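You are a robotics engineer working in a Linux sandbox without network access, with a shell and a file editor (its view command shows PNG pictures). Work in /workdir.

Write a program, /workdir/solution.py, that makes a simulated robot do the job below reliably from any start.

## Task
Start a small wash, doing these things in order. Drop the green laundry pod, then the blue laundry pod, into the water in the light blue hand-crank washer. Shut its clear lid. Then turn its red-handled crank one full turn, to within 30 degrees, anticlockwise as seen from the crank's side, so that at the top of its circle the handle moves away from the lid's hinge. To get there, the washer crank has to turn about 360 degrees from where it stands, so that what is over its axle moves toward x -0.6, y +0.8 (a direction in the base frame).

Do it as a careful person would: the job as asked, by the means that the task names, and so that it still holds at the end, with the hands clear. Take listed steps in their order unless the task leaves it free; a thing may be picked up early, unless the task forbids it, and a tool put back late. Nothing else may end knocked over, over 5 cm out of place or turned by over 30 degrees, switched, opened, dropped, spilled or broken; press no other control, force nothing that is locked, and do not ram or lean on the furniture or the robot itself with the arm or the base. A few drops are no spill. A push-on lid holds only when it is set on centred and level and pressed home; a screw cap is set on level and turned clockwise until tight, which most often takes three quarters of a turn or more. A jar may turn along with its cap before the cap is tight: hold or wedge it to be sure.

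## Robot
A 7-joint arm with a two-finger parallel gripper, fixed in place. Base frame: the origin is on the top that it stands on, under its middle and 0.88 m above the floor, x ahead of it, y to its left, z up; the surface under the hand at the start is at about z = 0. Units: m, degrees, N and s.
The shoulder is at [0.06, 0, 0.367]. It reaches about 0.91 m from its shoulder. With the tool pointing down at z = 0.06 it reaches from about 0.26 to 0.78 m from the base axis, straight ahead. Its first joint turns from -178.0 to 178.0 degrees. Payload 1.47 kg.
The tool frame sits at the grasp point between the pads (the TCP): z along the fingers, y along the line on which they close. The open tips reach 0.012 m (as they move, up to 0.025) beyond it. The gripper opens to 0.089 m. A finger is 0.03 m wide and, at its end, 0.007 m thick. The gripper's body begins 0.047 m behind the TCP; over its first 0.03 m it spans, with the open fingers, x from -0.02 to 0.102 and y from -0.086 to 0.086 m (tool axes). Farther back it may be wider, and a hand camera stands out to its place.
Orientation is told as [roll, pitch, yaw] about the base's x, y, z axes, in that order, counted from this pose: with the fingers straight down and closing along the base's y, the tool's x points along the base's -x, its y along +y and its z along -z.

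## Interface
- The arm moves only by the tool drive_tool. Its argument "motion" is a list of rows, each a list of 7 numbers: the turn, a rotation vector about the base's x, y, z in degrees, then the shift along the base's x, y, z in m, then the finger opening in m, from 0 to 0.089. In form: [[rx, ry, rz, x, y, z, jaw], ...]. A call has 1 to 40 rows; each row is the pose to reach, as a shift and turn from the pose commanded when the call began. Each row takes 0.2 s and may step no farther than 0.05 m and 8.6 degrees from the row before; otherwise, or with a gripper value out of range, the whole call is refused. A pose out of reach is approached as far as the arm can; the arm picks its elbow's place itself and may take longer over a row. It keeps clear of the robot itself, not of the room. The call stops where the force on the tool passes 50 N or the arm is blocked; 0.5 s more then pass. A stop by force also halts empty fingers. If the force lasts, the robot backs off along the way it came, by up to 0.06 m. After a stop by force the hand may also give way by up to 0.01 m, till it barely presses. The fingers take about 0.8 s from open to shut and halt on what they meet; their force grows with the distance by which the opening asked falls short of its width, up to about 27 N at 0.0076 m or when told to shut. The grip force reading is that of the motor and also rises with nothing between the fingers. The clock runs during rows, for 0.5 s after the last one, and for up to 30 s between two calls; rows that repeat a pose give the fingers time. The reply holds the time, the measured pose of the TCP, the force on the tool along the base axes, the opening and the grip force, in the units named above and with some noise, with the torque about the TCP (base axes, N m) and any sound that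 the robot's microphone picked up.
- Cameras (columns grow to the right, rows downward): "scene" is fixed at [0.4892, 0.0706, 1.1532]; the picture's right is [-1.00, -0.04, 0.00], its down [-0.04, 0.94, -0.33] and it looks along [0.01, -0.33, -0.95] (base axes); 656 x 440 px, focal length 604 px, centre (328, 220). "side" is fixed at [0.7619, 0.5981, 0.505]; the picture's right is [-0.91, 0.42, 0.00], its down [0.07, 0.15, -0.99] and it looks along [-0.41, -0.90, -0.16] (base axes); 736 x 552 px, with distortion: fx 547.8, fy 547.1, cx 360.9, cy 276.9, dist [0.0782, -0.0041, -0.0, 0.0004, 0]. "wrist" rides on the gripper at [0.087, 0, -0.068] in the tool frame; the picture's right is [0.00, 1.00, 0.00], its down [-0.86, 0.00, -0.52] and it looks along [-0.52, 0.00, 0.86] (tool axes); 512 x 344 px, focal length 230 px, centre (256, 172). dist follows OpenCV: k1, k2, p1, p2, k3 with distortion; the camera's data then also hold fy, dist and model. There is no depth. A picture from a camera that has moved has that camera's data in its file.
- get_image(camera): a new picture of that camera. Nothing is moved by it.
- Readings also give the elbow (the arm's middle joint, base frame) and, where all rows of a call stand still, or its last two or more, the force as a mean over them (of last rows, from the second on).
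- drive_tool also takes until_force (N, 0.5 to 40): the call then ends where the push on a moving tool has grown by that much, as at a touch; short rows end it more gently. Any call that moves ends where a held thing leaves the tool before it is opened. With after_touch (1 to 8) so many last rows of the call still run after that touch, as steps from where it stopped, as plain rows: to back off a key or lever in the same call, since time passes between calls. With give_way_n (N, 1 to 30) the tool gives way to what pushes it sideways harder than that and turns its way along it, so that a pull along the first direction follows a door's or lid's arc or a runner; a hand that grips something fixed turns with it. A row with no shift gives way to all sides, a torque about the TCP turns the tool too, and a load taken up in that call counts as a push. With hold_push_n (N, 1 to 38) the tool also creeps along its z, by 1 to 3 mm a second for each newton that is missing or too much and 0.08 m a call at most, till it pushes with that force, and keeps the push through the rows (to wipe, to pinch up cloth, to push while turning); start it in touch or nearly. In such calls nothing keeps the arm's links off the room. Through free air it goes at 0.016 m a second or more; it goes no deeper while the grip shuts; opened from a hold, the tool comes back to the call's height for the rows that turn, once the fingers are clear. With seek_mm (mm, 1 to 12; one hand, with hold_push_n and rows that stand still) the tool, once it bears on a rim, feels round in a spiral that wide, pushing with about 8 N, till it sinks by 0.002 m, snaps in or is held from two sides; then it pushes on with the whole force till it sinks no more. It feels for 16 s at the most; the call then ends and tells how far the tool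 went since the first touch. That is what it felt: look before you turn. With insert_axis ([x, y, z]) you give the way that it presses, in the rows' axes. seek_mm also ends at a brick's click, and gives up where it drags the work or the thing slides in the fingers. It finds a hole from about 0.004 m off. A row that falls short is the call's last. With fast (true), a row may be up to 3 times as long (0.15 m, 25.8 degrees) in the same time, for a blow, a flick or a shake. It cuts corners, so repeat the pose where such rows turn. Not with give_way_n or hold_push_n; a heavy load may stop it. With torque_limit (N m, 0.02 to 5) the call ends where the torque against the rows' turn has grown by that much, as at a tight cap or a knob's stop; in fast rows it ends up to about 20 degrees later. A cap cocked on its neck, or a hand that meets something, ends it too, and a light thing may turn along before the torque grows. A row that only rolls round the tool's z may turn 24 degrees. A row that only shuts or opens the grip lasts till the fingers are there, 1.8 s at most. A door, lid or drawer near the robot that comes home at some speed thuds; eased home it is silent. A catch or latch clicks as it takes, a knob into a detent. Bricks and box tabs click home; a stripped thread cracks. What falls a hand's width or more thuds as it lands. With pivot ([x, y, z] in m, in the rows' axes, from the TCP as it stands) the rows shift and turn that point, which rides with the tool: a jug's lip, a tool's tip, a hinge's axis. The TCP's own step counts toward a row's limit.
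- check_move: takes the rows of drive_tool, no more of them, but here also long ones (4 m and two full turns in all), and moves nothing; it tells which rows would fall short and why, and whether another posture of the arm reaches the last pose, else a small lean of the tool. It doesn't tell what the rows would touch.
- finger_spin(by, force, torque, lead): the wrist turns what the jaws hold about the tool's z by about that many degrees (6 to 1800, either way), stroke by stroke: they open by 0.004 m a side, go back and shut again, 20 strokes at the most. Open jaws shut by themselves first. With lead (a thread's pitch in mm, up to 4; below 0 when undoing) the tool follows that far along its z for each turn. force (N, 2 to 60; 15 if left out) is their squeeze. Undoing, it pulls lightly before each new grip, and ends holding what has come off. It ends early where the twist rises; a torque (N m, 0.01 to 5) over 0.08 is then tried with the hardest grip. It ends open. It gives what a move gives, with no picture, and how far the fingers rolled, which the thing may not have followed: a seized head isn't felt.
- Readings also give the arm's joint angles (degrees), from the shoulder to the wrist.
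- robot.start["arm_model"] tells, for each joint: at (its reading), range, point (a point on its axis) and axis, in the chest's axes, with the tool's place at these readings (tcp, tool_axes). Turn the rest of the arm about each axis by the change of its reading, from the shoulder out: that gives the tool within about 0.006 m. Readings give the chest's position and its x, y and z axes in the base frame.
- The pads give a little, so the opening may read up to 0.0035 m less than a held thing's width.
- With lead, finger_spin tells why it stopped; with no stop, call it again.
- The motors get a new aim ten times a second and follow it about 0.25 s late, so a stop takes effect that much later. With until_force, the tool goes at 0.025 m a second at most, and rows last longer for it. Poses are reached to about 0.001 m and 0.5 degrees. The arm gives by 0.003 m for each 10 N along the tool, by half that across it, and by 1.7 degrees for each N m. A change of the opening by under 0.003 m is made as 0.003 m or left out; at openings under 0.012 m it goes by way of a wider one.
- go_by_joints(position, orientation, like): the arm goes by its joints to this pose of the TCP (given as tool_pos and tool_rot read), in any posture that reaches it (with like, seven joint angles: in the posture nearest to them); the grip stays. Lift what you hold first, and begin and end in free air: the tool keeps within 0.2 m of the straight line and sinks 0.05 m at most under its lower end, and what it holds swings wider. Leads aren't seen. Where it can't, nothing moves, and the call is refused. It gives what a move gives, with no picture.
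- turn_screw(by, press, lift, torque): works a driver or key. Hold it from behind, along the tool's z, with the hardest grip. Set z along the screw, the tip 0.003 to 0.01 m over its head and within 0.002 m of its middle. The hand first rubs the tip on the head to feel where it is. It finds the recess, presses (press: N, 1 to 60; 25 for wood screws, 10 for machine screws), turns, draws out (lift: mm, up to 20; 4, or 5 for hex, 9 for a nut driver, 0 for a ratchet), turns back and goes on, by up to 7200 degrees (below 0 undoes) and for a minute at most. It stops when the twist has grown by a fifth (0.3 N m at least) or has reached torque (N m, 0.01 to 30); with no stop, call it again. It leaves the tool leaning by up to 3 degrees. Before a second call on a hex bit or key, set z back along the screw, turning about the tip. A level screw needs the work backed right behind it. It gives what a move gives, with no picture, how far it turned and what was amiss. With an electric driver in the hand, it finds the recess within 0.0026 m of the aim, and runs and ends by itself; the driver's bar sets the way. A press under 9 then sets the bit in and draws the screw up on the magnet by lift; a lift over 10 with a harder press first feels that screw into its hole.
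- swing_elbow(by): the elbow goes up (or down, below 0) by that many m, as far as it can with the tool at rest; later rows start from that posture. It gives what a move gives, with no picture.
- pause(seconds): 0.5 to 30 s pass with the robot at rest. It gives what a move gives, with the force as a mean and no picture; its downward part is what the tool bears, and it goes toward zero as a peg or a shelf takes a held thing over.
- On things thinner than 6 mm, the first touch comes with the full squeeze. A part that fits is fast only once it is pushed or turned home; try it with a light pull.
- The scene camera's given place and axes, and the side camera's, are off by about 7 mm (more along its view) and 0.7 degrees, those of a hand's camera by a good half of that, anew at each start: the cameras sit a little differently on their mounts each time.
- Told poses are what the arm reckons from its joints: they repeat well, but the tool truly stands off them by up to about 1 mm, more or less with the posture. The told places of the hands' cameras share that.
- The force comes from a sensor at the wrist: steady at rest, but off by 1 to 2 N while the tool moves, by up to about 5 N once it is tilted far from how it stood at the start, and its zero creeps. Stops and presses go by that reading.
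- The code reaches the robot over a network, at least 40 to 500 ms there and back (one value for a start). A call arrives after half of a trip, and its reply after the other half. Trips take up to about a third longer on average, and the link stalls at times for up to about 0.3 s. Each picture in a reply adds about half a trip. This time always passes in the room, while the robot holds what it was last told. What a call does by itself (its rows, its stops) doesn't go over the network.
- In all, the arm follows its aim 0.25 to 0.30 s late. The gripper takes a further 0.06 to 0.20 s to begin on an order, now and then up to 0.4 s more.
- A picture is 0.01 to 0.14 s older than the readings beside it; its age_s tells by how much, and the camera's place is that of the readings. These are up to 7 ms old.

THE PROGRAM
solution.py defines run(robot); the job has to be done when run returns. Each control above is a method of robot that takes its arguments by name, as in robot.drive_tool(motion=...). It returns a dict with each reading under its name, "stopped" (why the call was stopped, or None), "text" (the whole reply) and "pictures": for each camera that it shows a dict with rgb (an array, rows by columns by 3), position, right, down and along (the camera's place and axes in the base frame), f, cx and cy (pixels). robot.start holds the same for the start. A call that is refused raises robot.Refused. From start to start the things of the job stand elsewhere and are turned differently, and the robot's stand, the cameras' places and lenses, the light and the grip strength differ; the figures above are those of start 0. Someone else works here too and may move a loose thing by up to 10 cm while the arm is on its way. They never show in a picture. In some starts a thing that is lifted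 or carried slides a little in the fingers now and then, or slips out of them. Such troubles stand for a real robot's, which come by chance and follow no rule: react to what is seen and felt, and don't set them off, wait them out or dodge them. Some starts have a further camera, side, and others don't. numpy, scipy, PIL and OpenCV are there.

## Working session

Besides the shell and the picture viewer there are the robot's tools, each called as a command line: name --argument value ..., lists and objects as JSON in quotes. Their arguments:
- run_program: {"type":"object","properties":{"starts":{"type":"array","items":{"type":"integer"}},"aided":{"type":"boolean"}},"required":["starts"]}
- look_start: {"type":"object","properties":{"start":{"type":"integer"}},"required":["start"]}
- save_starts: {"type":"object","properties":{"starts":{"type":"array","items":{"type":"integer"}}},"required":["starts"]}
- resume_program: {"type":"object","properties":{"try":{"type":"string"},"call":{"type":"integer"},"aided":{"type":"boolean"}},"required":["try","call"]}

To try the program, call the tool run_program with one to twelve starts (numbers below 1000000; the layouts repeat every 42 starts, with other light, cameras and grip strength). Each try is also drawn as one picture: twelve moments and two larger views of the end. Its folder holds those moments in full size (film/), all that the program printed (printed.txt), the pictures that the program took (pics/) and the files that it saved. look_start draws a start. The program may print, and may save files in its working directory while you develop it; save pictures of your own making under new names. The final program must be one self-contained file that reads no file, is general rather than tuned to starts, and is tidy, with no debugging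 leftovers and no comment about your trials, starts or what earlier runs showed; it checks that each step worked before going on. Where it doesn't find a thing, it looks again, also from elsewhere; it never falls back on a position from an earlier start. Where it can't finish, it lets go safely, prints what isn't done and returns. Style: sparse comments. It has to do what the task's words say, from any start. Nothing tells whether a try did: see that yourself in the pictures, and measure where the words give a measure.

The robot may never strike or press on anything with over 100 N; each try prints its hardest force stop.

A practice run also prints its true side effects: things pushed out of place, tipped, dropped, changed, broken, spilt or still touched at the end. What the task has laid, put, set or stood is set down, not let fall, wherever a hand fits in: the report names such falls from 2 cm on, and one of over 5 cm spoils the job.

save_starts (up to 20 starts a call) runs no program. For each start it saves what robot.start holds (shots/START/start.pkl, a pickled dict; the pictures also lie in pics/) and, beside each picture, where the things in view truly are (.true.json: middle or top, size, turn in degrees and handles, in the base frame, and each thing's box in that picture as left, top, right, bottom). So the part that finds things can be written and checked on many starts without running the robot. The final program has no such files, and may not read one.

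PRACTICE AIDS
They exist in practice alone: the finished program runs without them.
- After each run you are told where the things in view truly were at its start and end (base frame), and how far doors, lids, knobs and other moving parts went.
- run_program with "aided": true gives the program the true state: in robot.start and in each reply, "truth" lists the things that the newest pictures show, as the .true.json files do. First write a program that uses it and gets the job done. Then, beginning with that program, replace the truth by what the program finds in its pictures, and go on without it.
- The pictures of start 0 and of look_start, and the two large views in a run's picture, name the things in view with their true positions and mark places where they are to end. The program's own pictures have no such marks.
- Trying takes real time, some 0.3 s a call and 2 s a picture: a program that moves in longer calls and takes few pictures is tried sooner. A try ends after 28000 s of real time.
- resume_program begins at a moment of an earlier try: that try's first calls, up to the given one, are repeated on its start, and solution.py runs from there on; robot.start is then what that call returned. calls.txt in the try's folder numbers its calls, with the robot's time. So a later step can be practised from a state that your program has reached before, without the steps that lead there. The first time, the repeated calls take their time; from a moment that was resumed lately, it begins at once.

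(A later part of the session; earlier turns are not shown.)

```bash
cd /workdir/dev; cat parts/1_arm.py parts/2_world.py parts/6_move.py
```

```text
"""Start a small wash: green pod, blue pod, shut the lid, one turn of the crank."""
import cv2
import numpy as np
from scipy.optimize import least_squares
from scipy.spatial.transform import Rotation

DEG = np.pi / 180
EX, EY, EZ = np.eye(3)
TOOL_DOWN = np.diag([-1.0, 1.0, -1.0])


class Trouble(Exception):
    """A step could not be done."""


def turn(axis, angle):
    angle = np.asarray(angle, float)
    flat = Rotation.from_rotvec(angle.reshape(-1, 1) * axis).as_matrix()
    return flat.reshape(angle.shape + (3, 3))


def lean(x, y):
    return Rotation.from_rotvec(np.stack([x, y, 0 * x], -1).reshape(-1, 3)).as_matrix().reshape(x.shape + (3, 3))


def apply(rot, vec):
    return (rot @ np.asarray(vec)[..., None])[..., 0]


def unit(vec):
    return vec / np.linalg.norm(vec, axis=-1, keepdims=True)


def wrap(angle, period=2 * np.pi):
    return (angle + period / 2) % period - period / 2


def stack(*columns):
    return np.stack(np.broadcast_arrays(*columns), -1)


class Placement:
    """A frame that stands on the counter, given in the base frame."""

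    def __init__(self, x, y, yaw):
        self.origin = np.array([x, y, 0.0])
        self.yaw = yaw
        self.rot = turn(EZ, yaw)

    def to_base(self, points):
        return np.asarray(points) @ self.rot.T + self.origin

    def to_local(self, points):
        return (np.asarray(points) - self.origin) @ self.rot


# ---------------------------------------------------------------- kinematics

SHOULDER = np.array([0.06, 0.0, 0.367])
LINKS = [(SHOULDER, 0), ((0, 0, 0), -1), ((0, -0.293, 0), 1), ((0.0525, 0, 0), 1),
         ((0.0775, -0.3425, 0), 1), ((0, 0, 0), 1), ((0.076, 0.097, 0), -1)]
FLANGE_TO_TCP = 0.15
Q_LOW = np.array([-170, -75, -88, 5, -170, -88, -168]) * DEG
Q_HIGH = np.array([170, 95, 88, 150, 170, 170, 168]) * DEG
EASY_LOW = np.array([-150, -60, -45, 17, -100, -60, -156]) * DEG
EASY_HIGH = np.array([150, 65, 45, 135, 100, 150, 156]) * DEG


def from_reading(angles):
    q = np.array(angles, float)
    q[3] = 180 - q[3]
    return q * DEG


def to_reading(q):
    angles = q / DEG
    angles[3] = 180 - angles[3]
    return angles.tolist()


def chain(q):
    """Axes and origins of the seven links and the tool, for rows of joint angles."""
    n = len(q)
    rots, origins = np.empty((n, 8, 3, 3)), np.empty((n, 8, 3))
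    x, y, z = (np.tile(axis, (n, 1)) for axis in (EX, EY, EZ))
    at = np.zeros((n, 3))
    cos, sin = np.cos(q)[..., None], np.sin(q)[..., None]
    for i, (offset, twist) in enumerate(LINKS):
        at = at + offset[0] * x + offset[1] * y + offset[2] * z
        if twist:
            y, z = twist * z, -twist * y
        x, y = cos[:, i] * x + sin[:, i] * y, cos[:, i] * y - sin[:, i] * x
        rots[:, i, :, 0], rots[:, i, :, 1], rots[:, i, :, 2], origins[:, i] = x, y, z, at
    rots[:, 7], origins[:, 7] = rots[:, 6], at + FLANGE_TO_TCP * z
    return rots, origins


def tool_pose(q):
    rots, origins = chain(np.atleast_2d(q))
    return (origins[:, 7], rots[:, 7]) if np.ndim(q) == 2 else (origins[0, 7], rots[0, 7])


def solve(q, pos, rot, steps):
    """Least-motion inverse kinematics, as the robot does it; gives the angles and the miss."""
    for step in range(steps + 1):
        rots, origins = chain(q)
        spin = 0.5 * np.cross(rots[:, 7], rot, axis=1).sum(2)
        shift = pos - origins[:, 7]
        if step == steps:
            break
        axes = rots[:, :7, :, 2]
        jac = np.concatenate([np.cross(axes, origins[:, 7:] - origins[:, :7]), axes], 2)
        gram = jac.transpose(0, 2, 1) @ jac + 2e-4 * np.eye(6)
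        move = (jac @ np.linalg.solve(gram, np.concatenate([shift, spin], 1)[..., None]))[..., 0]
        move *= 0.4 / np.maximum(0.4, np.abs(move).max(1, keepdims=True))
        q = np.clip(q + move, Q_LOW, Q_HIGH)
    askew = np.linalg.norm(rot - rots[:, 7], axis=(1, 2))
    return q, np.linalg.norm(shift, axis=1) + 0.1 * askew


def track(q, pos, rot, key=0):
    """Postures along tool paths (N, K, ...), followed both ways from the pose `key`."""
    path, miss = np.empty(pos.shape[:2] + (7,)), np.empty(pos.shape[:2])
    path[:, key], miss[:, key] = solve(q, pos[:, key], rot[:, key], 14)
    for k in [*range(key + 1, pos.shape[1]), *range(key - 1, -1, -1)]:
        before = path[:, k - 1 if k > key else k + 1]
        path[:, k], miss[:, k] = solve(before, pos[:, k], rot[:, k], 3)
    return path, miss.max(1)


# ---------------------------------------------------------------- shapes and clearance

ARM, HAND, PAD = range(3)
WANTED_GAP = np.array([0.022, 0.012, 0.007])
TRAVEL_GAP = np.array([0.022, 0.019, 0.019])

# Link (-1 is the base, 7 the tool), two ends, radius, number of spheres.
CAPSULES = [
    (-1, (0.06, 0, 0.12), (0.06, 0, 0.24), 0.052, 3),
    (0, (0, 0, -0.07), (0, 0, 0), 0.051, 2),
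    (0, (0, -0.02, 0), (0, 0.03, 0), 0.053, 2),
    (1, (0, 0, 0.08), (0, -0.11, 0.075), 0.054, 3),
    (1, (0, -0.12, 0.03), (0, -0.19, 0), 0.051, 2),
    (2, (0, 0, -0.08), (0.035, 0, -0.03), 0.049, 2),
    (2, (0.0525, 0.025, 0), (0.0525, -0.025, 0), 0.052, 2),
    (3, (0, 0, 0.078), (0.0775, -0.085, 0.072), 0.053, 4),
    (3, (0.0775, -0.09, 0.03), (0.0775, -0.1, 0), 0.047, 2),
    (3, (0.0775, -0.135, 0), (0.0775, -0.17, 0), 0.044, 2),
    (4, (0, 0.01, -0.14), (0, 0.035, -0.1), 0.044, 2),
    (4, (0, 0.055, -0.065), (0, 0.06, 0), 0.043, 3),
    (5, (0, 0, -0.025), (0, 0, 0.03), 0.045, 2),
    (5, (0.038, 0, 0.012), (0.076, 0, 0), 0.049, 2),
    (5, (0.076, 0.03, 0), (0.076, 0.06, 0), 0.046, 2),
    (7, (0, 0, -0.16), (0, 0, -0.16), 0.047, 1),
    (7, (0.005, -0.048, -0.16), (0.005, -0.048, -0.16), 0.014, 1),
    (7, (0, -0.015, -0.125), (0, 0.015, -0.125), 0.04, 2),
    (7, (0, -0.026, -0.092), (0, 0.026, -0.092), 0.032, 3),
    (7, (0, -0.036, -0.066), (0, 0.036, -0.066), 0.023, 4),
    (7, (-0.044, -0.009, -0.089), (-0.044, 0.009, -0.089), 0.016, 2),
    (7, (-0.044, -0.009, -0.111), (-0.044, 0.009, -0.111), 0.016, 2),
    (7, (0.048, 0, -0.114), (0.068, 0, -0.099), 0.011, 2),
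    (7, (0.093, 0, -0.078), (0.093, 0, -0.078), 0.022, 1)]
BALLS = [(link, centre, radius) for link, a, b, radius, count in CAPSULES
         for centre in np.linspace(a, b, count)]
BALL_LINK = np.array([ball[0] for ball in BALLS])
BALL_CENTRE = np.array([ball[1] for ball in BALLS])
FINGER_RADII = [0.012, 0.014, 0.015, 0.011, 0.011, 0.01, 0.01, 0.006, 0.006, 0.006]
FINGER_KINDS = [HAND] * 3 + [PAD] * 7
RADIUS = np.array([ball[2] for ball in BALLS] + FINGER_RADII * 2)
LINK = np.r_[BALL_LINK, [7] * 2 * len(FINGER_RADII)]
KIND = np.r_[np.where(BALL_LINK == 7, HAND, ARM), FINGER_KINDS * 2]
BULKY = (RADIUS > 0.0105)[:, None]
SELF_PAIRS = np.nonzero(((LINK[:, None] >= 5) & (LINK <= 2) & (BULKY | (LINK <= 0)))
                        | ((LINK[:, None] == 4) & (LINK <= 1))
                        | ((LINK[:, None] == 7) & (LINK >= 3) & (LINK <= 4) & BULKY))
SELF_GAP = RADIUS[SELF_PAIRS[0]] + RADIUS[SELF_PAIRS[1]] + 0.012 * (LINK[SELF_PAIRS[1]] <= 0)

# The robot's own stand, in the base frame. Boxes are two corners, posts are x, y, radius, top.
STAND_BOXES = [((-0.17, -0.131, 0.066), (0.146, 0.212, 0.101)),
               ((-0.15, 0.07, 0.79), (-0.015, 0.23, 0.88)),
               ((-0.03, -0.03, 0.1), (0.02, 0.03, 0.15))]
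STAND_POSTS = [(-0.115, 0.17, 0.031, 0.86), (0.0, 0.0, 0.105, 0.07), (0.06, 0.0, 0.064, 0.11)]

# The workplace in its own frame: x along the wall from the sink, y out from the wall.
COUNTER_LENGTH, COUNTER_DEPTH = 1.75, 0.62
SHELF_DEPTH, SHELF_TOP = 0.245, 0.59
ROOM_BOXES = [((-2, -1, -1), (3, 0, 3)),
              ((COUNTER_LENGTH, -1, -1), (3, 3, 3)),
              ((-2, -1, 0.567), (3, SHELF_DEPTH, SHELF_TOP)),
              ((-2, -1, 0.915), (3, SHELF_DEPTH, 1.3)),
              ((-2, -1, SHELF_TOP), (0.505, 0.225, 0.92)),
              ((1.025, -1, SHELF_TOP), (3, 0.225, 0.69)),
              ((1.28, -1, SHELF_TOP), (3, 0.225, 0.92)),
              ((0.75, -1, 0.535), (0.77, 0.22, 0.57)),
              ((0.75, -1, 0.41), (0.77, 0.03, 0.92)),
              ((0.75, -1, 0.885), (0.77, 0.22, 0.92)),
              ((-0.5, -1, -1), (0.0, 0.3, 0.57)),
              ((1.235, 0.11, -1), (1.345, 0.29, 0.04)),
              ((1.28, 0.19, -1), (1.4, 0.27, 0.1)),
              ((1.39, 0.35, -1), (1.56, 0.46, 0.07)),
              ((0.57, 0.13, 0.2), (0.59, 0.2, 0.238)),
              ((0.11, 0.44, -1), (0.21, 0.54, 0.035))]
ROOM_POSTS = [(0.58, 0.141, 0.047, 0.17), (0.58, 0.141, 0.02, 0.238), (0.32, 0.15, 0.062, 0.16),
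              (0.385, 0.19, 0.025, 0.15), (0.17, 0.1, 0.04, 0.24), (1.5, 0.25, 0.152, 0.33)]

# The washer in its own frame: x along the crank's axle, y toward the lid's hinge.
RIM_INSIDE, RIM_RADIUS, RIM_TOP, WATER_LEVEL = 0.1083, 0.115, 0.21, 0.105
HINGE = np.array([0.0, 0.12, 0.216])
LID_RADIUS, LID_FACE, LID_OPEN, KNOB_OUT = 0.116, 0.005, 75 * DEG, 0.171
AXLE_HEIGHT, CRANK_THROW = 0.15, 0.075
HANDLE_FROM, HANDLE_TO, HANDLE_RADIUS = 0.148, 0.215, 0.011
WASHER_BOXES = [((-0.125, -0.101, -1), (0.125, 0.101, 0.013)),
                ((0.095, -0.029, -1), (0.126, 0.029, 0.192)),
                ((0.12, -0.015, 0.135), (0.138, 0.015, 0.165)),
                ((-0.026, 0.108, 0.195), (0.026, 0.13, 0.224))]

POD_WIDTH, POD_HEIGHT = 0.033, 0.017


def finger_reach(jaw):
    """How far the finger tips reach past the TCP."""
    return np.sqrt(0.055 ** 2 - (jaw / 2 - 0.0085) ** 2) - 0.03


def finger_balls(jaw):
    half, tip = jaw / 2, finger_reach(jaw)
    swing = np.arcsin((half - 0.0085) / 0.055) + 26 * DEG
    one = np.stack([stack(0, 0.035 + 0.046 * np.sin(swing), 0.046 * np.cos(swing) - 0.091),
                    stack(0, half + 0.025, tip - 0.061), stack(0, half + 0.012, tip - 0.046),
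                    stack(-0.006, half + 0.008, tip - 0.031), stack(0.006, half + 0.008, tip - 0.031),
                    stack(-0.007, half + 0.005, tip - 0.017), stack(0.007, half + 0.005, tip - 0.017),
                    *(stack(x, half + 0.0035, tip - 0.0055) for x in (-0.01, 0, 0.01))], 1)
    return np.concatenate([one, one * [1, -1, 1]], 1)


def robot_balls(q, jaw):
    rots, origins = chain(q)
    parts = [np.broadcast_to(BALL_CENTRE[BALL_LINK < 0], (len(q), (BALL_LINK < 0).sum(), 3))]
    for link in np.unique(BALL_LINK[BALL_LINK >= 0]):
        parts.append(BALL_CENTRE[BALL_LINK == link] @ rots[:, link].transpose(0, 2, 1) + origins[:, link, None])
    fingers = finger_balls(np.broadcast_to(jaw, len(q)))
    parts.append(fingers @ rots[:, 7].transpose(0, 2, 1) + origins[:, 7, None])
    return np.concatenate(parts, 1)


def outside(*overs):
    """Signed distance from how far a point lies beyond each pair of a solid's faces."""
    deepest, square = overs[0], np.maximum(overs[0], 0) ** 2
    for over in overs[1:]:
        deepest, square = np.maximum(deepest, over), square + np.maximum(over, 0) ** 2
    return np.sqrt(square) + np.minimum(deepest, 0)


def split(points):
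    return np.ascontiguousarray(np.moveaxis(points, -1, 0), np.float32)


def distance_to_solids(points, boxes=(), posts=()):
    x, y, z = xyz = split(points)
    nearest = np.full(x.shape, 9, np.float32)
    for low, high in boxes:
        np.minimum(nearest, outside(*(np.maximum(a - v, v - b) for v, a, b in zip(xyz, low, high))), nearest)
    for px, py, radius, top in posts:
        np.minimum(nearest, outside(np.sqrt((x - px) ** 2 + (y - py) ** 2) - radius, z - top), nearest)
    return nearest


def distance_to_lid(points, lowest, highest):
    """Distance to all that the lid and its knob sweep between two angles."""
    x, y, z = split(points - HINGE)
    angle = np.clip(np.arctan2(z, -y), lowest, highest).astype(np.float32)
    cos, sin = np.cos(angle), np.sin(angle)
    out, up = z * sin - y * cos, y * sin + z * cos
    disc = outside(np.sqrt(x * x + (out - 0.12) ** 2) - LID_RADIUS, np.abs(up - 0.002) - 0.003)
    knob = outside(np.sqrt(x * x + (out - KNOB_OUT) ** 2) - 0.016, np.abs(up - 0.016) - 0.015)
    return disc, knob


def distance_to_crank(points, angle):
    x, y, z = split(points - AXLE_HEIGHT * EZ)
    cos, sin = np.float32(np.cos(angle)), np.float32(np.sin(angle))
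    out, across = z * cos - y * sin, y * cos + z * sin
    arm = outside(np.abs(x - 0.14) - 0.007, np.abs(across) - 0.01, np.abs(out - CRANK_THROW / 2) - 0.047)
    handle = outside(np.sqrt(across ** 2 + (out - CRANK_THROW) ** 2) - HANDLE_RADIUS,
                     np.maximum(HANDLE_FROM - x, x - HANDLE_TO))
    return arm, handle


def handle_point(x, angle):
    return stack(x, -CRANK_THROW * np.sin(angle), AXLE_HEIGHT + CRANK_THROW * np.cos(angle))


class World:
    """What is known of the surroundings."""

    def __init__(self):
        self.room = None
        self.washer = None
        self.washer_doubt = 0.025
        self.lid = (LID_OPEN - 3 * DEG, LID_OPEN + 3 * DEG)
        self.crank = 0.0
        self.pods = {}
        self.carrying = False

    def clearances(self, q, jaw, lid=None, crank=None, touching=(), wanted=WANTED_GAP):
        """Each posture's gap to each kind of thing, as a share of the gap wanted."""
        balls = robot_balls(q, jaw)
        pads, shares = KIND == PAD, {}

        def note(name, distance, doubt, among):
            if name in touching:
                among = among & ~pads
            shares[name] = ((distance - RADIUS) / (wanted[KIND] + doubt))[:, among].min(1)

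        moving = LINK >= 1
        note('counter', balls[..., 2], 0.0, moving)
        note('stand', distance_to_solids(balls, STAND_BOXES, STAND_POSTS), 0.0, moving)
        a, b = SELF_PAIRS
        apart = np.sqrt(sum((v[:, a] - v[:, b]) ** 2 for v in split(balls)))
        shares['self'] = (apart - SELF_GAP).min(1) / 0.018
        if self.room is not None:
            note('room', distance_to_solids(self.room.to_local(balls), ROOM_BOXES, ROOM_POSTS), 0.014, moving)
            if self.carrying:
                shares['edge'] = (COUNTER_DEPTH + 0.08 - self.room.to_local(balls[:, -1])[:, 1]) / 0.06
        for colour, pod in self.pods.items():
            post = (float(pod.origin[0]), float(pod.origin[1]), 0.023, POD_HEIGHT)
            note(colour, distance_to_solids(balls, posts=[post]), 0.0, moving)
        if self.washer is None:
            beyond = np.linalg.norm(balls[..., :2] - SHOULDER[:2], axis=-1)
            note('washer', outside(0.17 - beyond, balls[..., 2] - 0.44), 0.0, moving)
            return shares
        local, doubt = self.washer.to_local(balls), self.washer_doubt
        x, y, z = split(local)
        wall = outside(np.abs(np.hypot(x, y) - (RIM_RADIUS - 0.006) + 0.09 * np.maximum(RIM_TOP - z, 0)) - 0.006,
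                       z - RIM_TOP - 0.002)
        body = distance_to_solids(local, WASHER_BOXES, [(0.0, 0.0, 0.09, WATER_LEVEL + 0.02)])
        disc, knob = distance_to_lid(local, *(self.lid if lid is None else lid))
        arm, handle = distance_to_crank(local, self.crank if crank is None else crank)
        note('washer', np.minimum(np.minimum(wall, body), arm), doubt, moving)
        note('lid', disc, doubt, moving)
        note('knob', knob, doubt, moving)
        note('handle', handle, doubt, moving)
        return shares

    def gaps(self, q, jaw, **state):
        return np.stack(list(self.clearances(q, jaw, **state).values()), 1)

    def clearance(self, q, jaw, **state):
        return self.gaps(q, jaw, **state).min(1)


# ---------------------------------------------------------------- moving

class Arm:
    """The robot, with the pose that it was last told to hold."""

    def __init__(self, robot, world):
        self.robot, self.world, self.planner = robot, world, Planner(world)
        self.jaw = min(WIDE, robot.start['opening'])
        self.clicks = 0
        self.note(robot.start)

    def note(self, reply, aim=None):
        self.reply = reply
        self.q = from_reading(reply['joint angles'])
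        self.opening, self.force = reply['opening'], np.array(reply['wrist_force'])
        self.clicks += 'click' in reply['text']
        self.pos = np.array(reply['tool_pos'])
        self.rot = Rotation.from_euler('xyz', reply['tool_rot'], degrees=True).as_matrix() @ TOOL_DOWN
        if aim is not None and not reply['stopped']:
            self.pos, self.rot = aim
        return reply['stopped']

    def view(self, camera):
        picture = self.robot.get_image(camera=camera)['pictures'][camera]
        return View(picture, camera == 'wrist', self.q, self.opening)

    def wait(self, seconds):
        self.note(self.robot.pause(seconds=seconds), (self.pos, self.rot))

    def drive(self, poses, **guards):
        """One row for each pose. Gives the reason if the arm stopped short."""
        for first in range(0, len(poses), 40):
            part = poses[first:first + 40]
            rows = [[*Rotation.from_matrix(rot @ self.rot.T).as_rotvec(degrees=True), *(pos - self.pos), self.jaw]
                    for pos, rot in part]
            if self.note(self.robot.drive_tool(motion=np.array(rows).tolist(), **guards), part[-1]):
                return self.reply['stopped']
        return None

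    def follow(self, places, rots, speed=0.1, **guards):
        """Goes straight from pose to pose."""
        poses, (pos, rot) = [], (self.pos, self.rot)
        for next_pos, next_rot in zip(places, rots):
            spin = Rotation.from_matrix(next_rot @ rot.T).as_rotvec()
            count = int(np.ceil(max(np.linalg.norm(next_pos - pos) / (0.2 * speed), np.linalg.norm(spin) / (5 * DEG), 1)))
            poses += [(pos + (next_pos - pos) * share, Rotation.from_rotvec(spin * share).as_matrix() @ rot)
                      for share in np.arange(1, count + 1) / count]
            pos, rot = next_pos, next_rot
        return self.drive(poses, **guards)

    def grip(self, jaw):
        self.jaw = jaw
        return self.drive([(self.pos, self.rot)] * 2)

    def gain_room(self):
        for _ in range(4):
            before = self.world.clearance(self.q[None], self.jaw)[0]
            if before > 0.9:
                return
            self.follow(*self.planner.way_out(self.q, self.jaw), until_force=8)
            if self.world.clearance(self.q[None], self.jaw)[0] < before + 0.05:
                return

    def by_joints(self, goal, like):
        pos, rot = tool_pose(goal)
        angles = Rotation.from_matrix(rot @ TOOL_DOWN).as_euler('xyz', degrees=True)
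        try:
            reply = self.robot.go_by_joints(position=pos.tolist(), orientation=angles.tolist(), like=to_reading(like))
        except self.robot.Refused:
            return 'refused'
        return self.note(reply, (pos, rot))

    def by_tool(self, goal):
        """Leads the tool where the joints would, if the arm then stays clear."""
        pos, rot = tool_pose(joint_line(self.q, goal))
        postures, miss = track(self.q[None], pos[None], rot[None])
        clearance = self.world.clearance(postures[0], self.jaw)
        if miss[0] > 0.002 or clearance.min() < min(0.5, clearance[0] - 0.1):
            return 'refused'
        return self.follow(pos[1:], rot[1:])

    def travel(self, goal):
        """Goes to a posture round all that is known. Gives the reason if it did not get there."""
        for _ in range(4):
            way = self.planner.transit(self.q, goal, self.jaw)
            if way is None:
                return 'no way'
            stages = []
            for a, b in zip(way, way[1:]):
                count = int(np.ceil((np.abs(b - a) / DEG / [30, 25, 30, 25, 50, 40, 90]).max() + 1e-6))
                stages += list(np.linspace(a, b, count + 1)[1:])
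            for stage in stages:
                stopped = self.by_joints(stage, stage)
                if stopped == 'refused':
                    stopped = self.by_tool(stage)
                if stopped == 'refused':
                    self.planner.barred.append(stage)
                    break
                if stopped:
                    return stopped
                off = np.linalg.norm(np.diff(robot_balls(np.array([self.q, stage]), self.jaw), axis=0), axis=2).max()
                if stage is stages[-1]:
                    if off > 0.006:
                        stopped = self.by_joints(goal, 2 * goal - self.q)
                    return None if stopped == 'refused' else stopped
                if off > 0.03:
                    break
        return 'no way'
```

```bash
cd /workdir/dev; cat parts/4_see.py parts/5_things.py; cat dbg_tail.py; cat anom.sh
```

```text
# ---------------------------------------------------------------- pictures

def ramp(value, low, high):
    return np.clip((value - low) / (high - low), 0, 1)


class View:
    """A white-balanced picture and its pinhole camera."""

    def __init__(self, picture, on_hand, q, jaw):
        self.on_hand, self.trust = on_hand, 1.0 if on_hand else 0.25
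        self.told_eye = self.eye = np.array(picture['position'], float)
        self.told_axes = self.axes = np.array([picture[name] for name in ('right', 'down', 'along')], float).T
        self.focal = np.array([picture['f'], picture.get('fy') or picture['f']])
        self.centre = np.array([picture['cx'], picture['cy']]) - 0.5
        rgb = np.asarray(picture['rgb'], np.float32) + 2
        if picture.get('dist') is not None:
            lens = np.vstack([np.c_[np.diag(self.focal), self.centre], EZ])
            rgb = cv2.undistort(rgb, lens, np.array(picture['dist'], float)) + 1
        smooth = cv2.blur(rgb, (5, 5))
        self.burnt = smooth.max(2) > 235
        pale = smooth[::3, ::3][~self.burnt[::3, ::3]]
        pale = pale[pale.min(1) > 0.72 * pale.max(1)]
        if len(pale) > 50:
            pale = pale[pale.sum(1) >= np.percentile(pale.sum(1), 85)]
            rgb /= np.median(pale / pale[:, 1:2], 0)
        self.rgb = rgb / 255
        self.hue, self.saturation, self.value = cv2.split(cv2.cvtColor(self.rgb, cv2.COLOR_RGB2HSV))
        self.open = self.past_robot(q, jaw)

    def remount(self, error):
        """Corrects the wrist camera's told pose by a shift and a turn in its own axes."""
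        if self.on_hand:
            self.eye = self.told_eye + self.told_axes @ error[:3]
            self.axes = self.told_axes @ Rotation.from_rotvec(error[3:]).as_matrix()

    def past_robot(self, q, jaw):
        """One where the robot does not hide the room, else zero."""
        free = np.ones(self.hue.shape, np.float32)
        balls = robot_balls(q[None], jaw)[0]
        depths = (balls - self.eye) @ self.axes[:, 2]
        for pixel, depth, radius in zip(self.project(balls), depths, RADIUS):
            if depth > 2.5 * radius and np.abs(pixel).max() < 3000:
                size = self.focal[0] * (radius + (0.002 if self.on_hand else 0.012)) / depth
                cv2.circle(free, tuple(np.round(pixel).astype(int).tolist()), int(size), 0, -1)
        return free

    def tint(self, hue, spread, saturation):
        """How much each pixel looks like a colour, from 0 to 1."""
        return (ramp(np.abs(wrap(self.hue - hue, 360)), 1.3 * spread, 0.7 * spread)
                * ramp(self.saturation, 0.7 * saturation, 1.3 * saturation) * ramp(self.value, 0.08, 0.16))

    def project(self, points):
        seen = (np.asarray(points) - self.eye) @ self.axes
        return self.centre + self.focal * seen[..., :2] / np.maximum(seen[..., 2:], 1e-3)

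    def rays(self, pixels):
        flat = (np.asarray(pixels) - self.centre) / self.focal
        return unit(flat @ self.axes[:, :2].T + self.axes[:, 2])

    def cast(self, pixels, height):
        rays = self.rays(pixels)
        return self.eye + rays * (height - self.eye[2]) / np.minimum(rays[..., 2:], -1e-3)

    def sample(self, image, points):
        return read(image, self.project(points))


def read(image, pixels):
    """Values of an image between its pixels; zero outside."""
    rows = np.clip(pixels, -9, 9999).astype(np.float32).reshape(-1, *pixels.shape[-2:])
    values = cv2.remap(image, rows, None, cv2.INTER_LINEAR)
    return values.reshape(pixels.shape[:-1] + image.shape[2:])


# ---------------------------------------------------------------- finding the workplace

# Hue, its spread, least saturation, and the box in the workplace's frame that shows that colour.
LANDMARKS = [(14, 7, 0.6, (1.405, 0.39, 0.0), (1.545, 0.455, 0.055)),
             (335, 14, 0.25, (1.032, 0.17, 0.59), (1.152, 0.22, 0.68)),
             (335, 14, 0.25, (0.14, 0.07, 0.0), (0.2, 0.13, 0.19)),
             (52, 10, 0.45, (0.42, 0.09, 0.59), (0.5, 0.22, 0.8))]
COUNTER_COVERS = [((1.39, 0.14, 0), (1.61, 0.36, 0.25)), ((0.548, 0.11, 0), (0.612, 0.173, 0.15))]
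SHELF_LEVELS = (0.567, SHELF_TOP, 0.93)
SHIFTS = np.arange(-2.0, 2.0, 0.004)


def votes(low, high, weights):
    """For each of the SHIFTS, the weight of the intervals that hold it."""
    held = high > low
    first, last = (np.bincount(np.searchsorted(SHIFTS, end[held]), weights[held], len(SHIFTS) + 1)
                   for end in (low, high))
    return cv2.GaussianBlur(np.cumsum(first - last)[None, :-1].astype(float), (0, 0), 1.5)[0]


def shifts_that_hit(eyes, rays, low, high):
    """The shifts of a box along x at which each ray meets it."""
    ends = (np.array([low, high])[:, None, 1:] - eyes[:, 1:]) / (rays[:, 1:] + 1e-9)
    enter, leave = np.maximum(ends.min(0).max(1), 0), ends.max(0).min(1)
    x = eyes[:, 0] + rays[:, 0] * np.array([enter, leave])
    return x.min(0) - high[0], np.where(leave > enter, x.max(0) - low[0], -9)


def counter_likeness(view):
    """The counter is a little greener than walls, floor and shelves, in warm light and in cool."""
    red, green, blue = cv2.split(np.log(cv2.GaussianBlur(view.rgb, (0, 0), 1.2)))
    plain = (green > np.log(0.13)) & (view.saturation < 0.3) & (view.open > 0)
    return green - red + 0.6 * (green - blue), plain


def room_clues(view):
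    """Rays of a picture, how much each speaks for the counter, and the landmarks' colours on it."""
    pixels = np.stack(np.meshgrid(*(np.arange(2, size, 4) for size in view.hue.shape[::-1])), -1).reshape(-1, 2)
    pixels = pixels[view.rays(pixels)[:, 2] < -0.25]
    at = pixels[:, 1], pixels[:, 0]
    greenness, plain = (image[at] for image in counter_likeness(view))
    plain &= ~view.burnt[at]
    levels = (250 * ramp(greenness[plain], -0.11, 0.14)).astype(np.uint8)
    divide = min(cv2.threshold(levels, 0, 1, cv2.THRESH_OTSU)[0] / 1000 - 0.11, 0.06)
    weight = plain * np.clip((greenness - divide) / 0.04, -0.7, 1)
    tints = np.stack([view.tint(*mark[:3])[at] for mark in LANDMARKS], 1)
    return np.tile(view.eye, (len(pixels), 1)), view.rays(pixels), weight * view.trust, tints * view.trust


def fit_counter_edges(views, yaw, wall):
    """Sharpens the wall's direction and distance on the edges of the counter and of the shelf over it."""
    yaws, walls = np.meshgrid(yaw + np.arange(-9, 9, 0.25) * DEG, wall + np.arange(-0.09, 0.09, 0.003))
    score = np.zeros(yaws.shape)
    for view in views:
        greenness, plain = counter_likeness(view)
        image = np.dstack([np.clip(greenness, -0.15, 0.2), plain]).astype(np.float32)
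        x = view.cast(view.centre, 0.0) @ turn(EZ, yaw)[:, 0] + np.arange(-0.8, 0.8, 0.025)
        eye = turn(EZ, yaws)[..., 1] @ view.eye
        back = walls
        for z in SHELF_LEVELS:
            if z < view.eye[2] - 0.02:
                back = np.maximum(back, eye + (walls + SHELF_DEPTH - 0.003 - eye) * view.eye[2] / (view.eye[2] - z))
        for y, inward in ((walls + COUNTER_DEPTH, -0.012), (back, 0.016)):
            inner, outer = (view.sample(image, stack(x, y[..., None] + side, 0) @ turn(EZ, -yaws))
                            for side in (inward, -inward))
            step = np.clip(inner[..., 0] - outer[..., 0], -0.06, 0.06) * (inner[..., 1] * outer[..., 1] > 0.9)
            score += view.trust * step.sum(-1)
    best = np.argmax(cv2.GaussianBlur(score, (0, 0), 1.5))
    return yaws.flat[best], walls.flat[best]


def find_room(views):
    """Fits the counter, the shelves and the things by the wall. Gives how well it fits, and the frame."""
    eyes, rays, weight, tints = (np.concatenate(column) for column in zip(*map(room_clues, views)))
    counter, *shelves = (np.where(eyes[:, 2:] > z, eyes + rays * (z - eyes[:, 2:]) / rays[:, 2:], np.nan)
                         for z in (0.0, *SHELF_LEVELS))
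    depths = [SHELF_DEPTH - 0.003 - slack * np.sign(weight) for slack in (0.015, 0.015, 0.03)]

    def in_sight(yaw):
        """For each ray, the places of the wall between which it would show the counter."""
        outward = turn(EZ, yaw)[:, 1]
        hidden = np.fmin.reduce([counter @ outward] + [hit @ outward - depth for hit, depth in zip(shelves, depths)])
        return counter @ outward - COUNTER_DEPTH, hidden

    def best_shift(score, span):
        best = np.argmax(np.where((SHIFTS < 0) & (SHIFTS > -span), score, -np.inf))
        return score[best], SHIFTS[best]

    def along(yaw, wall):
        rot = turn(EZ, yaw)
        front, hidden = in_sight(yaw)
        on_counter = (front < wall) & (wall < hidden)
        local = eyes @ rot - wall * EY, rays @ rot
        x = counter @ rot[:, 0]
        score = votes(x - COUNTER_LENGTH, x, weight * on_counter)
        for box in COUNTER_COVERS:
            score -= 0.5 * votes(*shifts_that_hit(*local, *box), weight * on_counter)
        for tint, (*_, low, high) in zip(tints.T, LANDMARKS):
            shown = ~on_counter if low[2] > 0 else on_counter
            score += votes(*shifts_that_hit(*local, low, high), 5 * tint * shown - 2 * np.maximum(weight, 0))
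        score, shift = best_shift(score, COUNTER_LENGTH)
        return score / max(weight[weight > 0].sum(), 1), Placement(*rot[:2, :2] @ [shift, wall], yaw)

    strips = sorted(((*best_shift(votes(*in_sight(yaw), weight), COUNTER_DEPTH), yaw)
                     for yaw in np.arange(0, 360, 2) * DEG), reverse=True)
    tried = []
    for _, wall, yaw in strips:
        if len(tried) < 5 and all(abs(wrap(yaw - other)) > 9 * DEG for other, _ in tried):
            tried.append((yaw, wall))
    return max((along(*fit_counter_edges(views, *strip)) for strip in tried), key=lambda fit: fit[0])
# ---------------------------------------------------------------- finding the washer and the pods

PLATE_TOP = 0.012
PLATE_CORNERS = np.array([(0.123, 0.0995), (-0.124, 0.0995), (-0.124, -0.0995), (0.123, -0.0995)])
MOUNT_DOUBT = np.array([0.004, 0.004, 0.006] + [0.4 * DEG] * 3)
POD_TINTS = {'green': (125, 28, 0.3), 'blue': (226, 17, 0.36)}
FILM_HEIGHT = 0.0085


def washer_features(view):
    """Pictures in which the rim, the handle and the foot plate are high."""
    red, green, blue = cv2.split(np.log(view.rgb + 0.03))
    return (np.clip(0.5 * (blue + green) - red, 0, 0.45), 0.5 * np.clip(red - np.maximum(green, blue), 0, 1.2),
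            0.5 * np.minimum(red, blue))


def find_washer(views, room, crank=0.0):
    """A rough place from the rim's ring and the red handle; None if either is not seen."""
    cell = 0.004
    grid = room.to_base(stack(*np.meshgrid(np.arange(-0.1, COUNTER_LENGTH, cell),
                                           np.arange(-0.1, COUNTER_DEPTH + 0.15, cell)), RIM_TOP))
    radius = cell * np.hypot(*np.mgrid[-33:34, -33:34])
    rim, inside = (np.exp(-0.5 * ((radius - middle) / 0.004) ** 2) for middle in (RIM_INSIDE + 0.004, 0.096))
    ring = rim / rim.sum() - inside / inside.sum()
    scores = [cv2.filter2D(view.sample(np.minimum(washer_features(view)[0], 0.3) * view.open, grid), -1, ring)
              for view in views]
    total = sum(cv2.dilate(score, np.ones((3, 3) if view.on_hand else (9, 9))) for score, view in zip(scores, views))
    best = grid.reshape(-1, 3)[np.argmax(cv2.GaussianBlur(total, (0, 0), 1))]
    nearby = np.linalg.norm(grid - best, axis=2) < 0.045
    peaks = [(score[nearby].max(), grid[nearby][np.argmax(score[nearby])]) for score in scores]
    seen = [(view, strength, centre - RIM_TOP * EZ) for view, (strength, centre) in zip(views, peaks) if strength > 0.045]
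    if not seen:
        return None
    yaws = np.arange(0, 360, 1.0) * DEG
    handle = handle_point(np.linspace(0.165, 0.205, 5), crank) @ turn(EZ, -yaws)
    red = sum(view.sample(cv2.GaussianBlur(view.tint(358, 9, 0.45), (0, 0), 2), handle + centre).mean(1)
              for view, _, centre in seen)
    if red.max() < 0.25:
        return None
    centre = np.average([centre for *_, centre in seen], 0, [strength * view.trust for view, strength, _ in seen])
    return Placement(centre[0], centre[1], yaws[np.argmax(np.convolve(np.tile(red, 3), np.ones(5), 'same')[360:720])])


def washer_outlines(eye, crank):
    """Points on the washer's edges as seen from an eye, the way to each edge's high side, and its feature."""
    around = np.linspace(0, 2 * np.pi, 72, endpoint=False)
    outward = stack(np.cos(around), np.sin(around), 0)
    axis = handle_point(np.linspace(HANDLE_FROM + 0.012, HANDLE_TO - 0.008, 9), crank)
    flank = unit(np.cross(axis - eye, EX))
    corners = np.c_[PLATE_CORNERS, [PLATE_TOP] * 4]
    sides = [(np.linspace(a, b, 16)[1:-1], unit(np.cross(EZ, b - a))) for a, b in zip(corners, np.roll(corners, -1, 0))]
    points = [RIM_INSIDE * outward + RIM_TOP * EZ, axis + HANDLE_RADIUS * flank, axis - HANDLE_RADIUS * flank]
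    ways = [outward, -flank, flank]
    for side, inward in sides:
        shows_its_face = (side[0] - eye) @ inward > 0
        points.append(side - PLATE_TOP * EZ * shows_its_face)
        ways.append(np.tile(inward, (len(side), 1)))
    kinds = np.repeat([0, 1, 1, 2, 2, 2, 2], [len(part) for part in points])
    points = np.concatenate(points)
    sight = points[:, None] + (eye - points)[:, None] * np.linspace(0, 1, 60)[:, None]
    hidden = distance_to_solids(sight, WASHER_BOXES[1:2], [(0.0, 0.0, RIM_RADIUS, RIM_TOP)]).min(1) < 0.004
    return points, np.concatenate(ways), kinds, ~hidden | (kinds == 0)


def match_edges(view, features, washer, crank, reach):
    """Looks across each expected edge for the real one, up to `reach` metres away."""
    points, ways, kinds, in_sight = washer_outlines(washer.to_local(view.eye), crank)
    at = view.project(washer.to_base(points))
    along = view.project(washer.to_base(points + 1e-3 * np.where(kinds[:, None] == 1, EX, np.cross(EZ, ways)))) - at
    normal = unit(along[:, ::-1] * [1, -1])
    normal *= np.sign(((view.project(washer.to_base(points + 1e-3 * ways)) - at) * normal).sum(1, keepdims=True))
    span = max(2.5, reach * view.focal[0] / np.linalg.norm(washer.to_base(RIM_TOP * EZ) - view.eye))
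    offsets = np.arange(-span - 1.5, span + 1.6, 0.25)
    line = at[:, None] + normal[:, None] * offsets[:, None]
    profile = np.choose(kinds[:, None], [read(image, line) for image in features])
    step = (profile[:, 12:] - profile[:, :-12]) * (read(view.open, line).min(1, keepdims=True) > 0.9)
    offsets = offsets[6:-6]
    near_top = np.maximum(step - 0.7 * step.max(1, keepdims=True), 0)
    near_top *= np.abs(offsets - offsets[step.argmax(1), None]) < 2.5
    shift = near_top @ offsets / (near_top.sum(1) + 1e-9)
    in_sight &= read(view.open, at[None])[0] > 0.9
    return {'found': at + normal * shift[:, None], 'normal': normal, 'kinds': kinds, 'in_sight': in_sight,
            'weight': in_sight * ramp(step.max(1), 0.04, 0.15) * np.array([1.0, 1.3, 0.6])[kinds]}


class WasherFit:
    """The washer's place, its crank's angle and the wrist camera's mounting error, fitted to edges."""

    def __init__(self, views, washer, crank, mount, mount_doubt, reach):
        features = [washer_features(view) for view in views]
        first = np.r_[washer.origin[:2], washer.yaw, crank, mount]
        doubt = np.r_[0.05, 0.05, 0.5, 12 * DEG, mount_doubt]

        def misses(x):
            washer = Placement(*x[:3])
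            for view, match in zip(views, matches):
                view.remount(x[4:])
                points = washer.to_base(washer_outlines(match['eye'], x[3])[0])
                yield ((view.project(points) - match['found']) * match['normal']).sum(1)

        def residuals(scaled):
            weighted = [np.arcsinh(miss / 0.7) * match['weight'] * 0.4
                        for miss, match in zip(misses(first + scaled * doubt), matches)]
            return np.concatenate(weighted + [scaled])

        scaled = np.zeros(10)
        for span in (reach, 0.6 * reach, 0.006, 0.004):
            x = first + scaled * doubt
            matches = []
            for view, images in zip(views, features):
                view.remount(x[4:])
                matches.append(match_edges(view, images, Placement(*x[:3]), x[3], span))
                matches[-1]['eye'] = Placement(*x[:3]).to_local(view.eye)
            scaled = least_squares(residuals, scaled, diff_step=None, max_nfev=12).x
        x = first + scaled * doubt
        self.washer, self.crank, self.mount = Placement(*x[:3]), x[3], x[4:]
        self.matches, self.misses = matches, list(misses(x))
        good = np.concatenate([(np.abs(miss) < 1.5) & (match['weight'] > 0.2) for miss, match in zip(self.misses, matches)])
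        kinds, in_sight = (np.concatenate([match[key] for match in matches]) for key in ('kinds', 'in_sight'))
        self.matched = np.bincount(kinds, good)
        self.share = self.matched / np.maximum(np.bincount(kinds, in_sight), 1)
        self.sound = self.share[0] > 0.55 and self.matched[0] > 25 and self.matched[1] + 0.3 * self.matched[2] > 7


def pod_tint(view, colour):
    """How much each pixel looks like a pod's gel, which is nearly black in shade."""
    hue, saturation, value = cv2.split(cv2.cvtColor(cv2.GaussianBlur(view.rgb, (0, 0), 0.6), cv2.COLOR_RGB2HSV))
    middle, spread, least = POD_TINTS[colour]
    return (ramp(np.abs(wrap(hue - middle, 360)), 1.3 * spread, 0.7 * spread)
            * ramp(saturation, 0.7 * least, 1.3 * least) * ramp(saturation * value, 0.02, 0.04))


def find_pods(view, colour, room, floor=0.0):
    """Places on the counter that show a pod of a colour, the likeliest first."""
    cell = 0.002
    grid = room.to_base(stack(*np.meshgrid(np.arange(-0.05, COUNTER_LENGTH, cell),
                                           np.arange(-0.05, COUNTER_DEPTH + 0.08, cell)), floor + FILM_HEIGHT))
    radius = cell * np.hypot(*np.mgrid[-17:18, -17:18])
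    body, around = (radius > 0.007) & (radius < 0.017), (radius > 0.027) & (radius < 0.034)
    tint = pod_tint(view, colour)
    score = cv2.filter2D(view.sample(tint, grid), -1, body / body.sum() - 1.5 * around / around.sum())
    score = cv2.GaussianBlur(score, (0, 0), 1)
    peaks = np.argwhere((score > 0.22) & (score == cv2.dilate(score, np.ones((21, 21)))))
    places = [grid[row, column] for row, column in peaks]
    pods = [fit_pod(view, tint, place) for place in places if over_counter(room, place, 0.03)
            and distance_to_solids(room.to_local(np.linspace(place, view.eye, 200)), ROOM_BOXES).min() > -0.01]
    return sorted((pod for pod in pods if pod.likeness > 0.35), key=lambda pod: -pod.likeness)


def fit_pod(view, tint, middle):
    """Fits the coloured square and the pale film round it, part of which the square's dome may hide."""
    pale = np.log(view.rgb.min(2) + 0.05)
    along = np.linspace(-1, 1, 9)
    sight = middle - view.eye
    overhang = (POD_HEIGHT - FILM_HEIGHT) * sight / max(-sight[2], 0.02)
    middle, yaw = middle - 0.3 * overhang * [1, 1, 0], 0.0
    for reach, swing in ((0.005, 45 * DEG), (0.0012, 9 * DEG)):
        x, y, yaws = np.meshgrid(*[np.linspace(-reach, reach, 7)] * 2, yaw + np.linspace(-swing, swing, 19))
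        centres = (middle + stack(x, y, 0)).reshape(-1, 1, 3)
        sides = turn(EZ, -yaws.reshape(-1, 1) - np.arange(4) * np.pi / 2)
        hidden = np.maximum(sides[..., :1, :] @ overhang - 0.004, 0)

        def ring(image, out, length):
            points = stack(out + hidden, length * along, 0) @ sides
            return view.sample(image, centres + points.reshape(len(centres), -1, 3))

        film = ring(pale, 0.0205, 0.02)
        inner = np.clip(film - ring(pale, 0.015, 0.013), -0.8, 0.8).mean(1)
        outer = np.clip(film - ring(pale, 0.0255, 0.02), -0.3, 0.3).mean(1)
        colour = ring(tint, 0.0135, 0.013).mean(1) - ring(tint, 0.023, 0.02).mean(1)
        best = np.argmax(0.5 * inner + 2 * outer + 0.5 * colour)
        middle, yaw = centres[best, 0], yaws.flat[best]
    pod = Placement(middle[0], middle[1], yaw)
    pod.likeness = colour[best] * (0.3 + 0.7 * ramp(outer[best], 0.0, 0.1))
    pod.whole = ring(view.open, 0.019, 0.019)[best].min() > 0.5
    return pod


def over_counter(room, points, slack):
    x, y, _ = np.moveaxis(room.to_local(points), -1, 0)
    return (x > -slack) & (x < COUNTER_LENGTH) & (y > 0) & (y < COUNTER_DEPTH + slack)


import time as _time, functools as _ft
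_T0=_time.process_time();_ROBOT=[None]
def _log(*a): print('[%4.0f %3.0f]'%(_ROBOT[0].reply.get('t',0) if _ROBOT[0] else 0,_time.process_time()-_T0),*a,flush=True)
def _wrap(cls,name,after):
    f=getattr(cls,name)
    def g(self,*a,**k):
        r=f(self,*a,**k);after(self,r,*a,**k);return r
    setattr(cls,name,g)
def _P(p): return None if p is None else '(%.4f %.4f %.1f)'%(*p.origin[:2],p.yaw/DEG)
def _Q(q): return str(np.round(to_reading(q)).astype(int).tolist()).replace(' ','')
_wrap(Arm,'__init__',lambda s,r,*a:_ROBOT.__setitem__(0,s))
def _note(s,r,reply,aim=None):
    heard=[l for l in reply['text'].split('\n') if 'heard' in l]
    if r or heard: _log('   !',r,heard,'F',reply['wrist_force'],'pos',reply['tool_pos'])
_wrap(Arm,'note',_note)
def _bj(s,r,goal,like):
    dev=np.abs(s.q-goal).max()/DEG;cl=s.world.clearances(s.q[None],s.jaw);k=min(cl,key=lambda n:cl[n][0])
    if r or dev>6 or cl[k][0]<.5: _log('   go',r,_Q(goal),'dev %.0f'%dev,k,'%.2f'%cl[k][0])
_wrap(Arm,'by_joints',_bj)
_wrap(Arm,'travel',lambda s,r,g: r and _log('  travel',r))
_wrap(Arm,'grip',lambda s,r,j: j in(POD_GRIP,HANDLE_GRIP) and _log('  grip',s.opening,s.reply['grip_force'],'F',s.reply['wrist_force'],'crank %.0f'%(s.world.crank/DEG)))
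_wrap(Job,'reach',lambda s,p,m,plans=None:_log('reach',type(m).__name__,'%.2f'%p.clearance,_Q(s.arm.q),'%.0f-%.0f'%(m.start/DEG,m.end/DEG) if hasattr(m,'start') else ''))
_wrap(WasherFit,'__init__',lambda s,r,v,*a:_log('  fit',len(v),_P(s.washer),'c %.1f'%(s.crank/DEG),s.matched.astype(int),s.share.round(2),s.sound,(s.mount/[1e-3,1e-3,1e-3,DEG,DEG,DEG]).round(1) if len(v)>1 else ''))
_wrap(Job,'pods_in',lambda s,r,v,c:_log('  pods',c,[(_P(p),round(float(p.likeness),2),bool(p.whole)) for p in r]))
_wrap(Job,'in_tub',lambda s,r,v,c:_log('  tub',c,r if r is None else r.round(3)))
_fr=find_room
def find_room(v):
    r=_fr(v);_log('room',len(v),'%.2f'%r[0],_P(r[1]));return r
_print=print
def print(*a,**k):
    with open('log.txt','a') as f: _print(*a,file=f)
    if not str(a[0]).startswith('['): _print(*a,**k)
import json as _json
_JOB=[None]
_wrap(Job,'__init__',lambda s,r,*a:_JOB.__setitem__(0,s))
def _view(s,r,cam):
    w=s.world;f=lambda p:p and [*map(float,p.origin[:2]),float(p.yaw)]
    with open('views.txt','a') as o: o.write(_json.dumps(dict(cam=cam,q=s.q.tolist(),jaw=s.opening,mount=_JOB[0].mount.tolist(),washer=f(w.washer),room=f(w.room),crank=float(w.crank),eye=r.eye.tolist()))+'\n')
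_wrap(Arm,'view',_view)
#!/bin/sh
# anomalies in the logs of a run batch
for d in /workdir/runs/$1*; do echo "== $(basename $d) $(tail -1 $d/log.txt)"; grep -E "^\S+.*(   !|travel|False|room [0-9] 0\.[0-7]|tub .* None|reach [A-Za-z]* (-|0\.[0-6])|dev (1[5-9]|[2-9][0-9])|dev [0-9]* [a-z]* (-|0\.[0-4])|pods [a-z]* \[\]$|Crank)" $d/log.txt | grep -v "pods .*False" | sed 's/the force on the tool changed.*as far along as the tool got/touch/' | cut -c1-170; done
```

```bash
cd /workdir; grep -h "heard\|click\|thud" runs/01[5-8]*/log.txt | cut -c1-200 | head -30; ls runs
```

```text
004_start29
005_start29
006_start29
007_start29
008_start29
011_start3
012_start0
013_start127
013_start128
013_start129
013_start130
013_start131
013_start133
014_start138
014_start139
014_start142
014_start147
014_start151
014_start161
015_start29
016_start147
017_start147
018_start29
```

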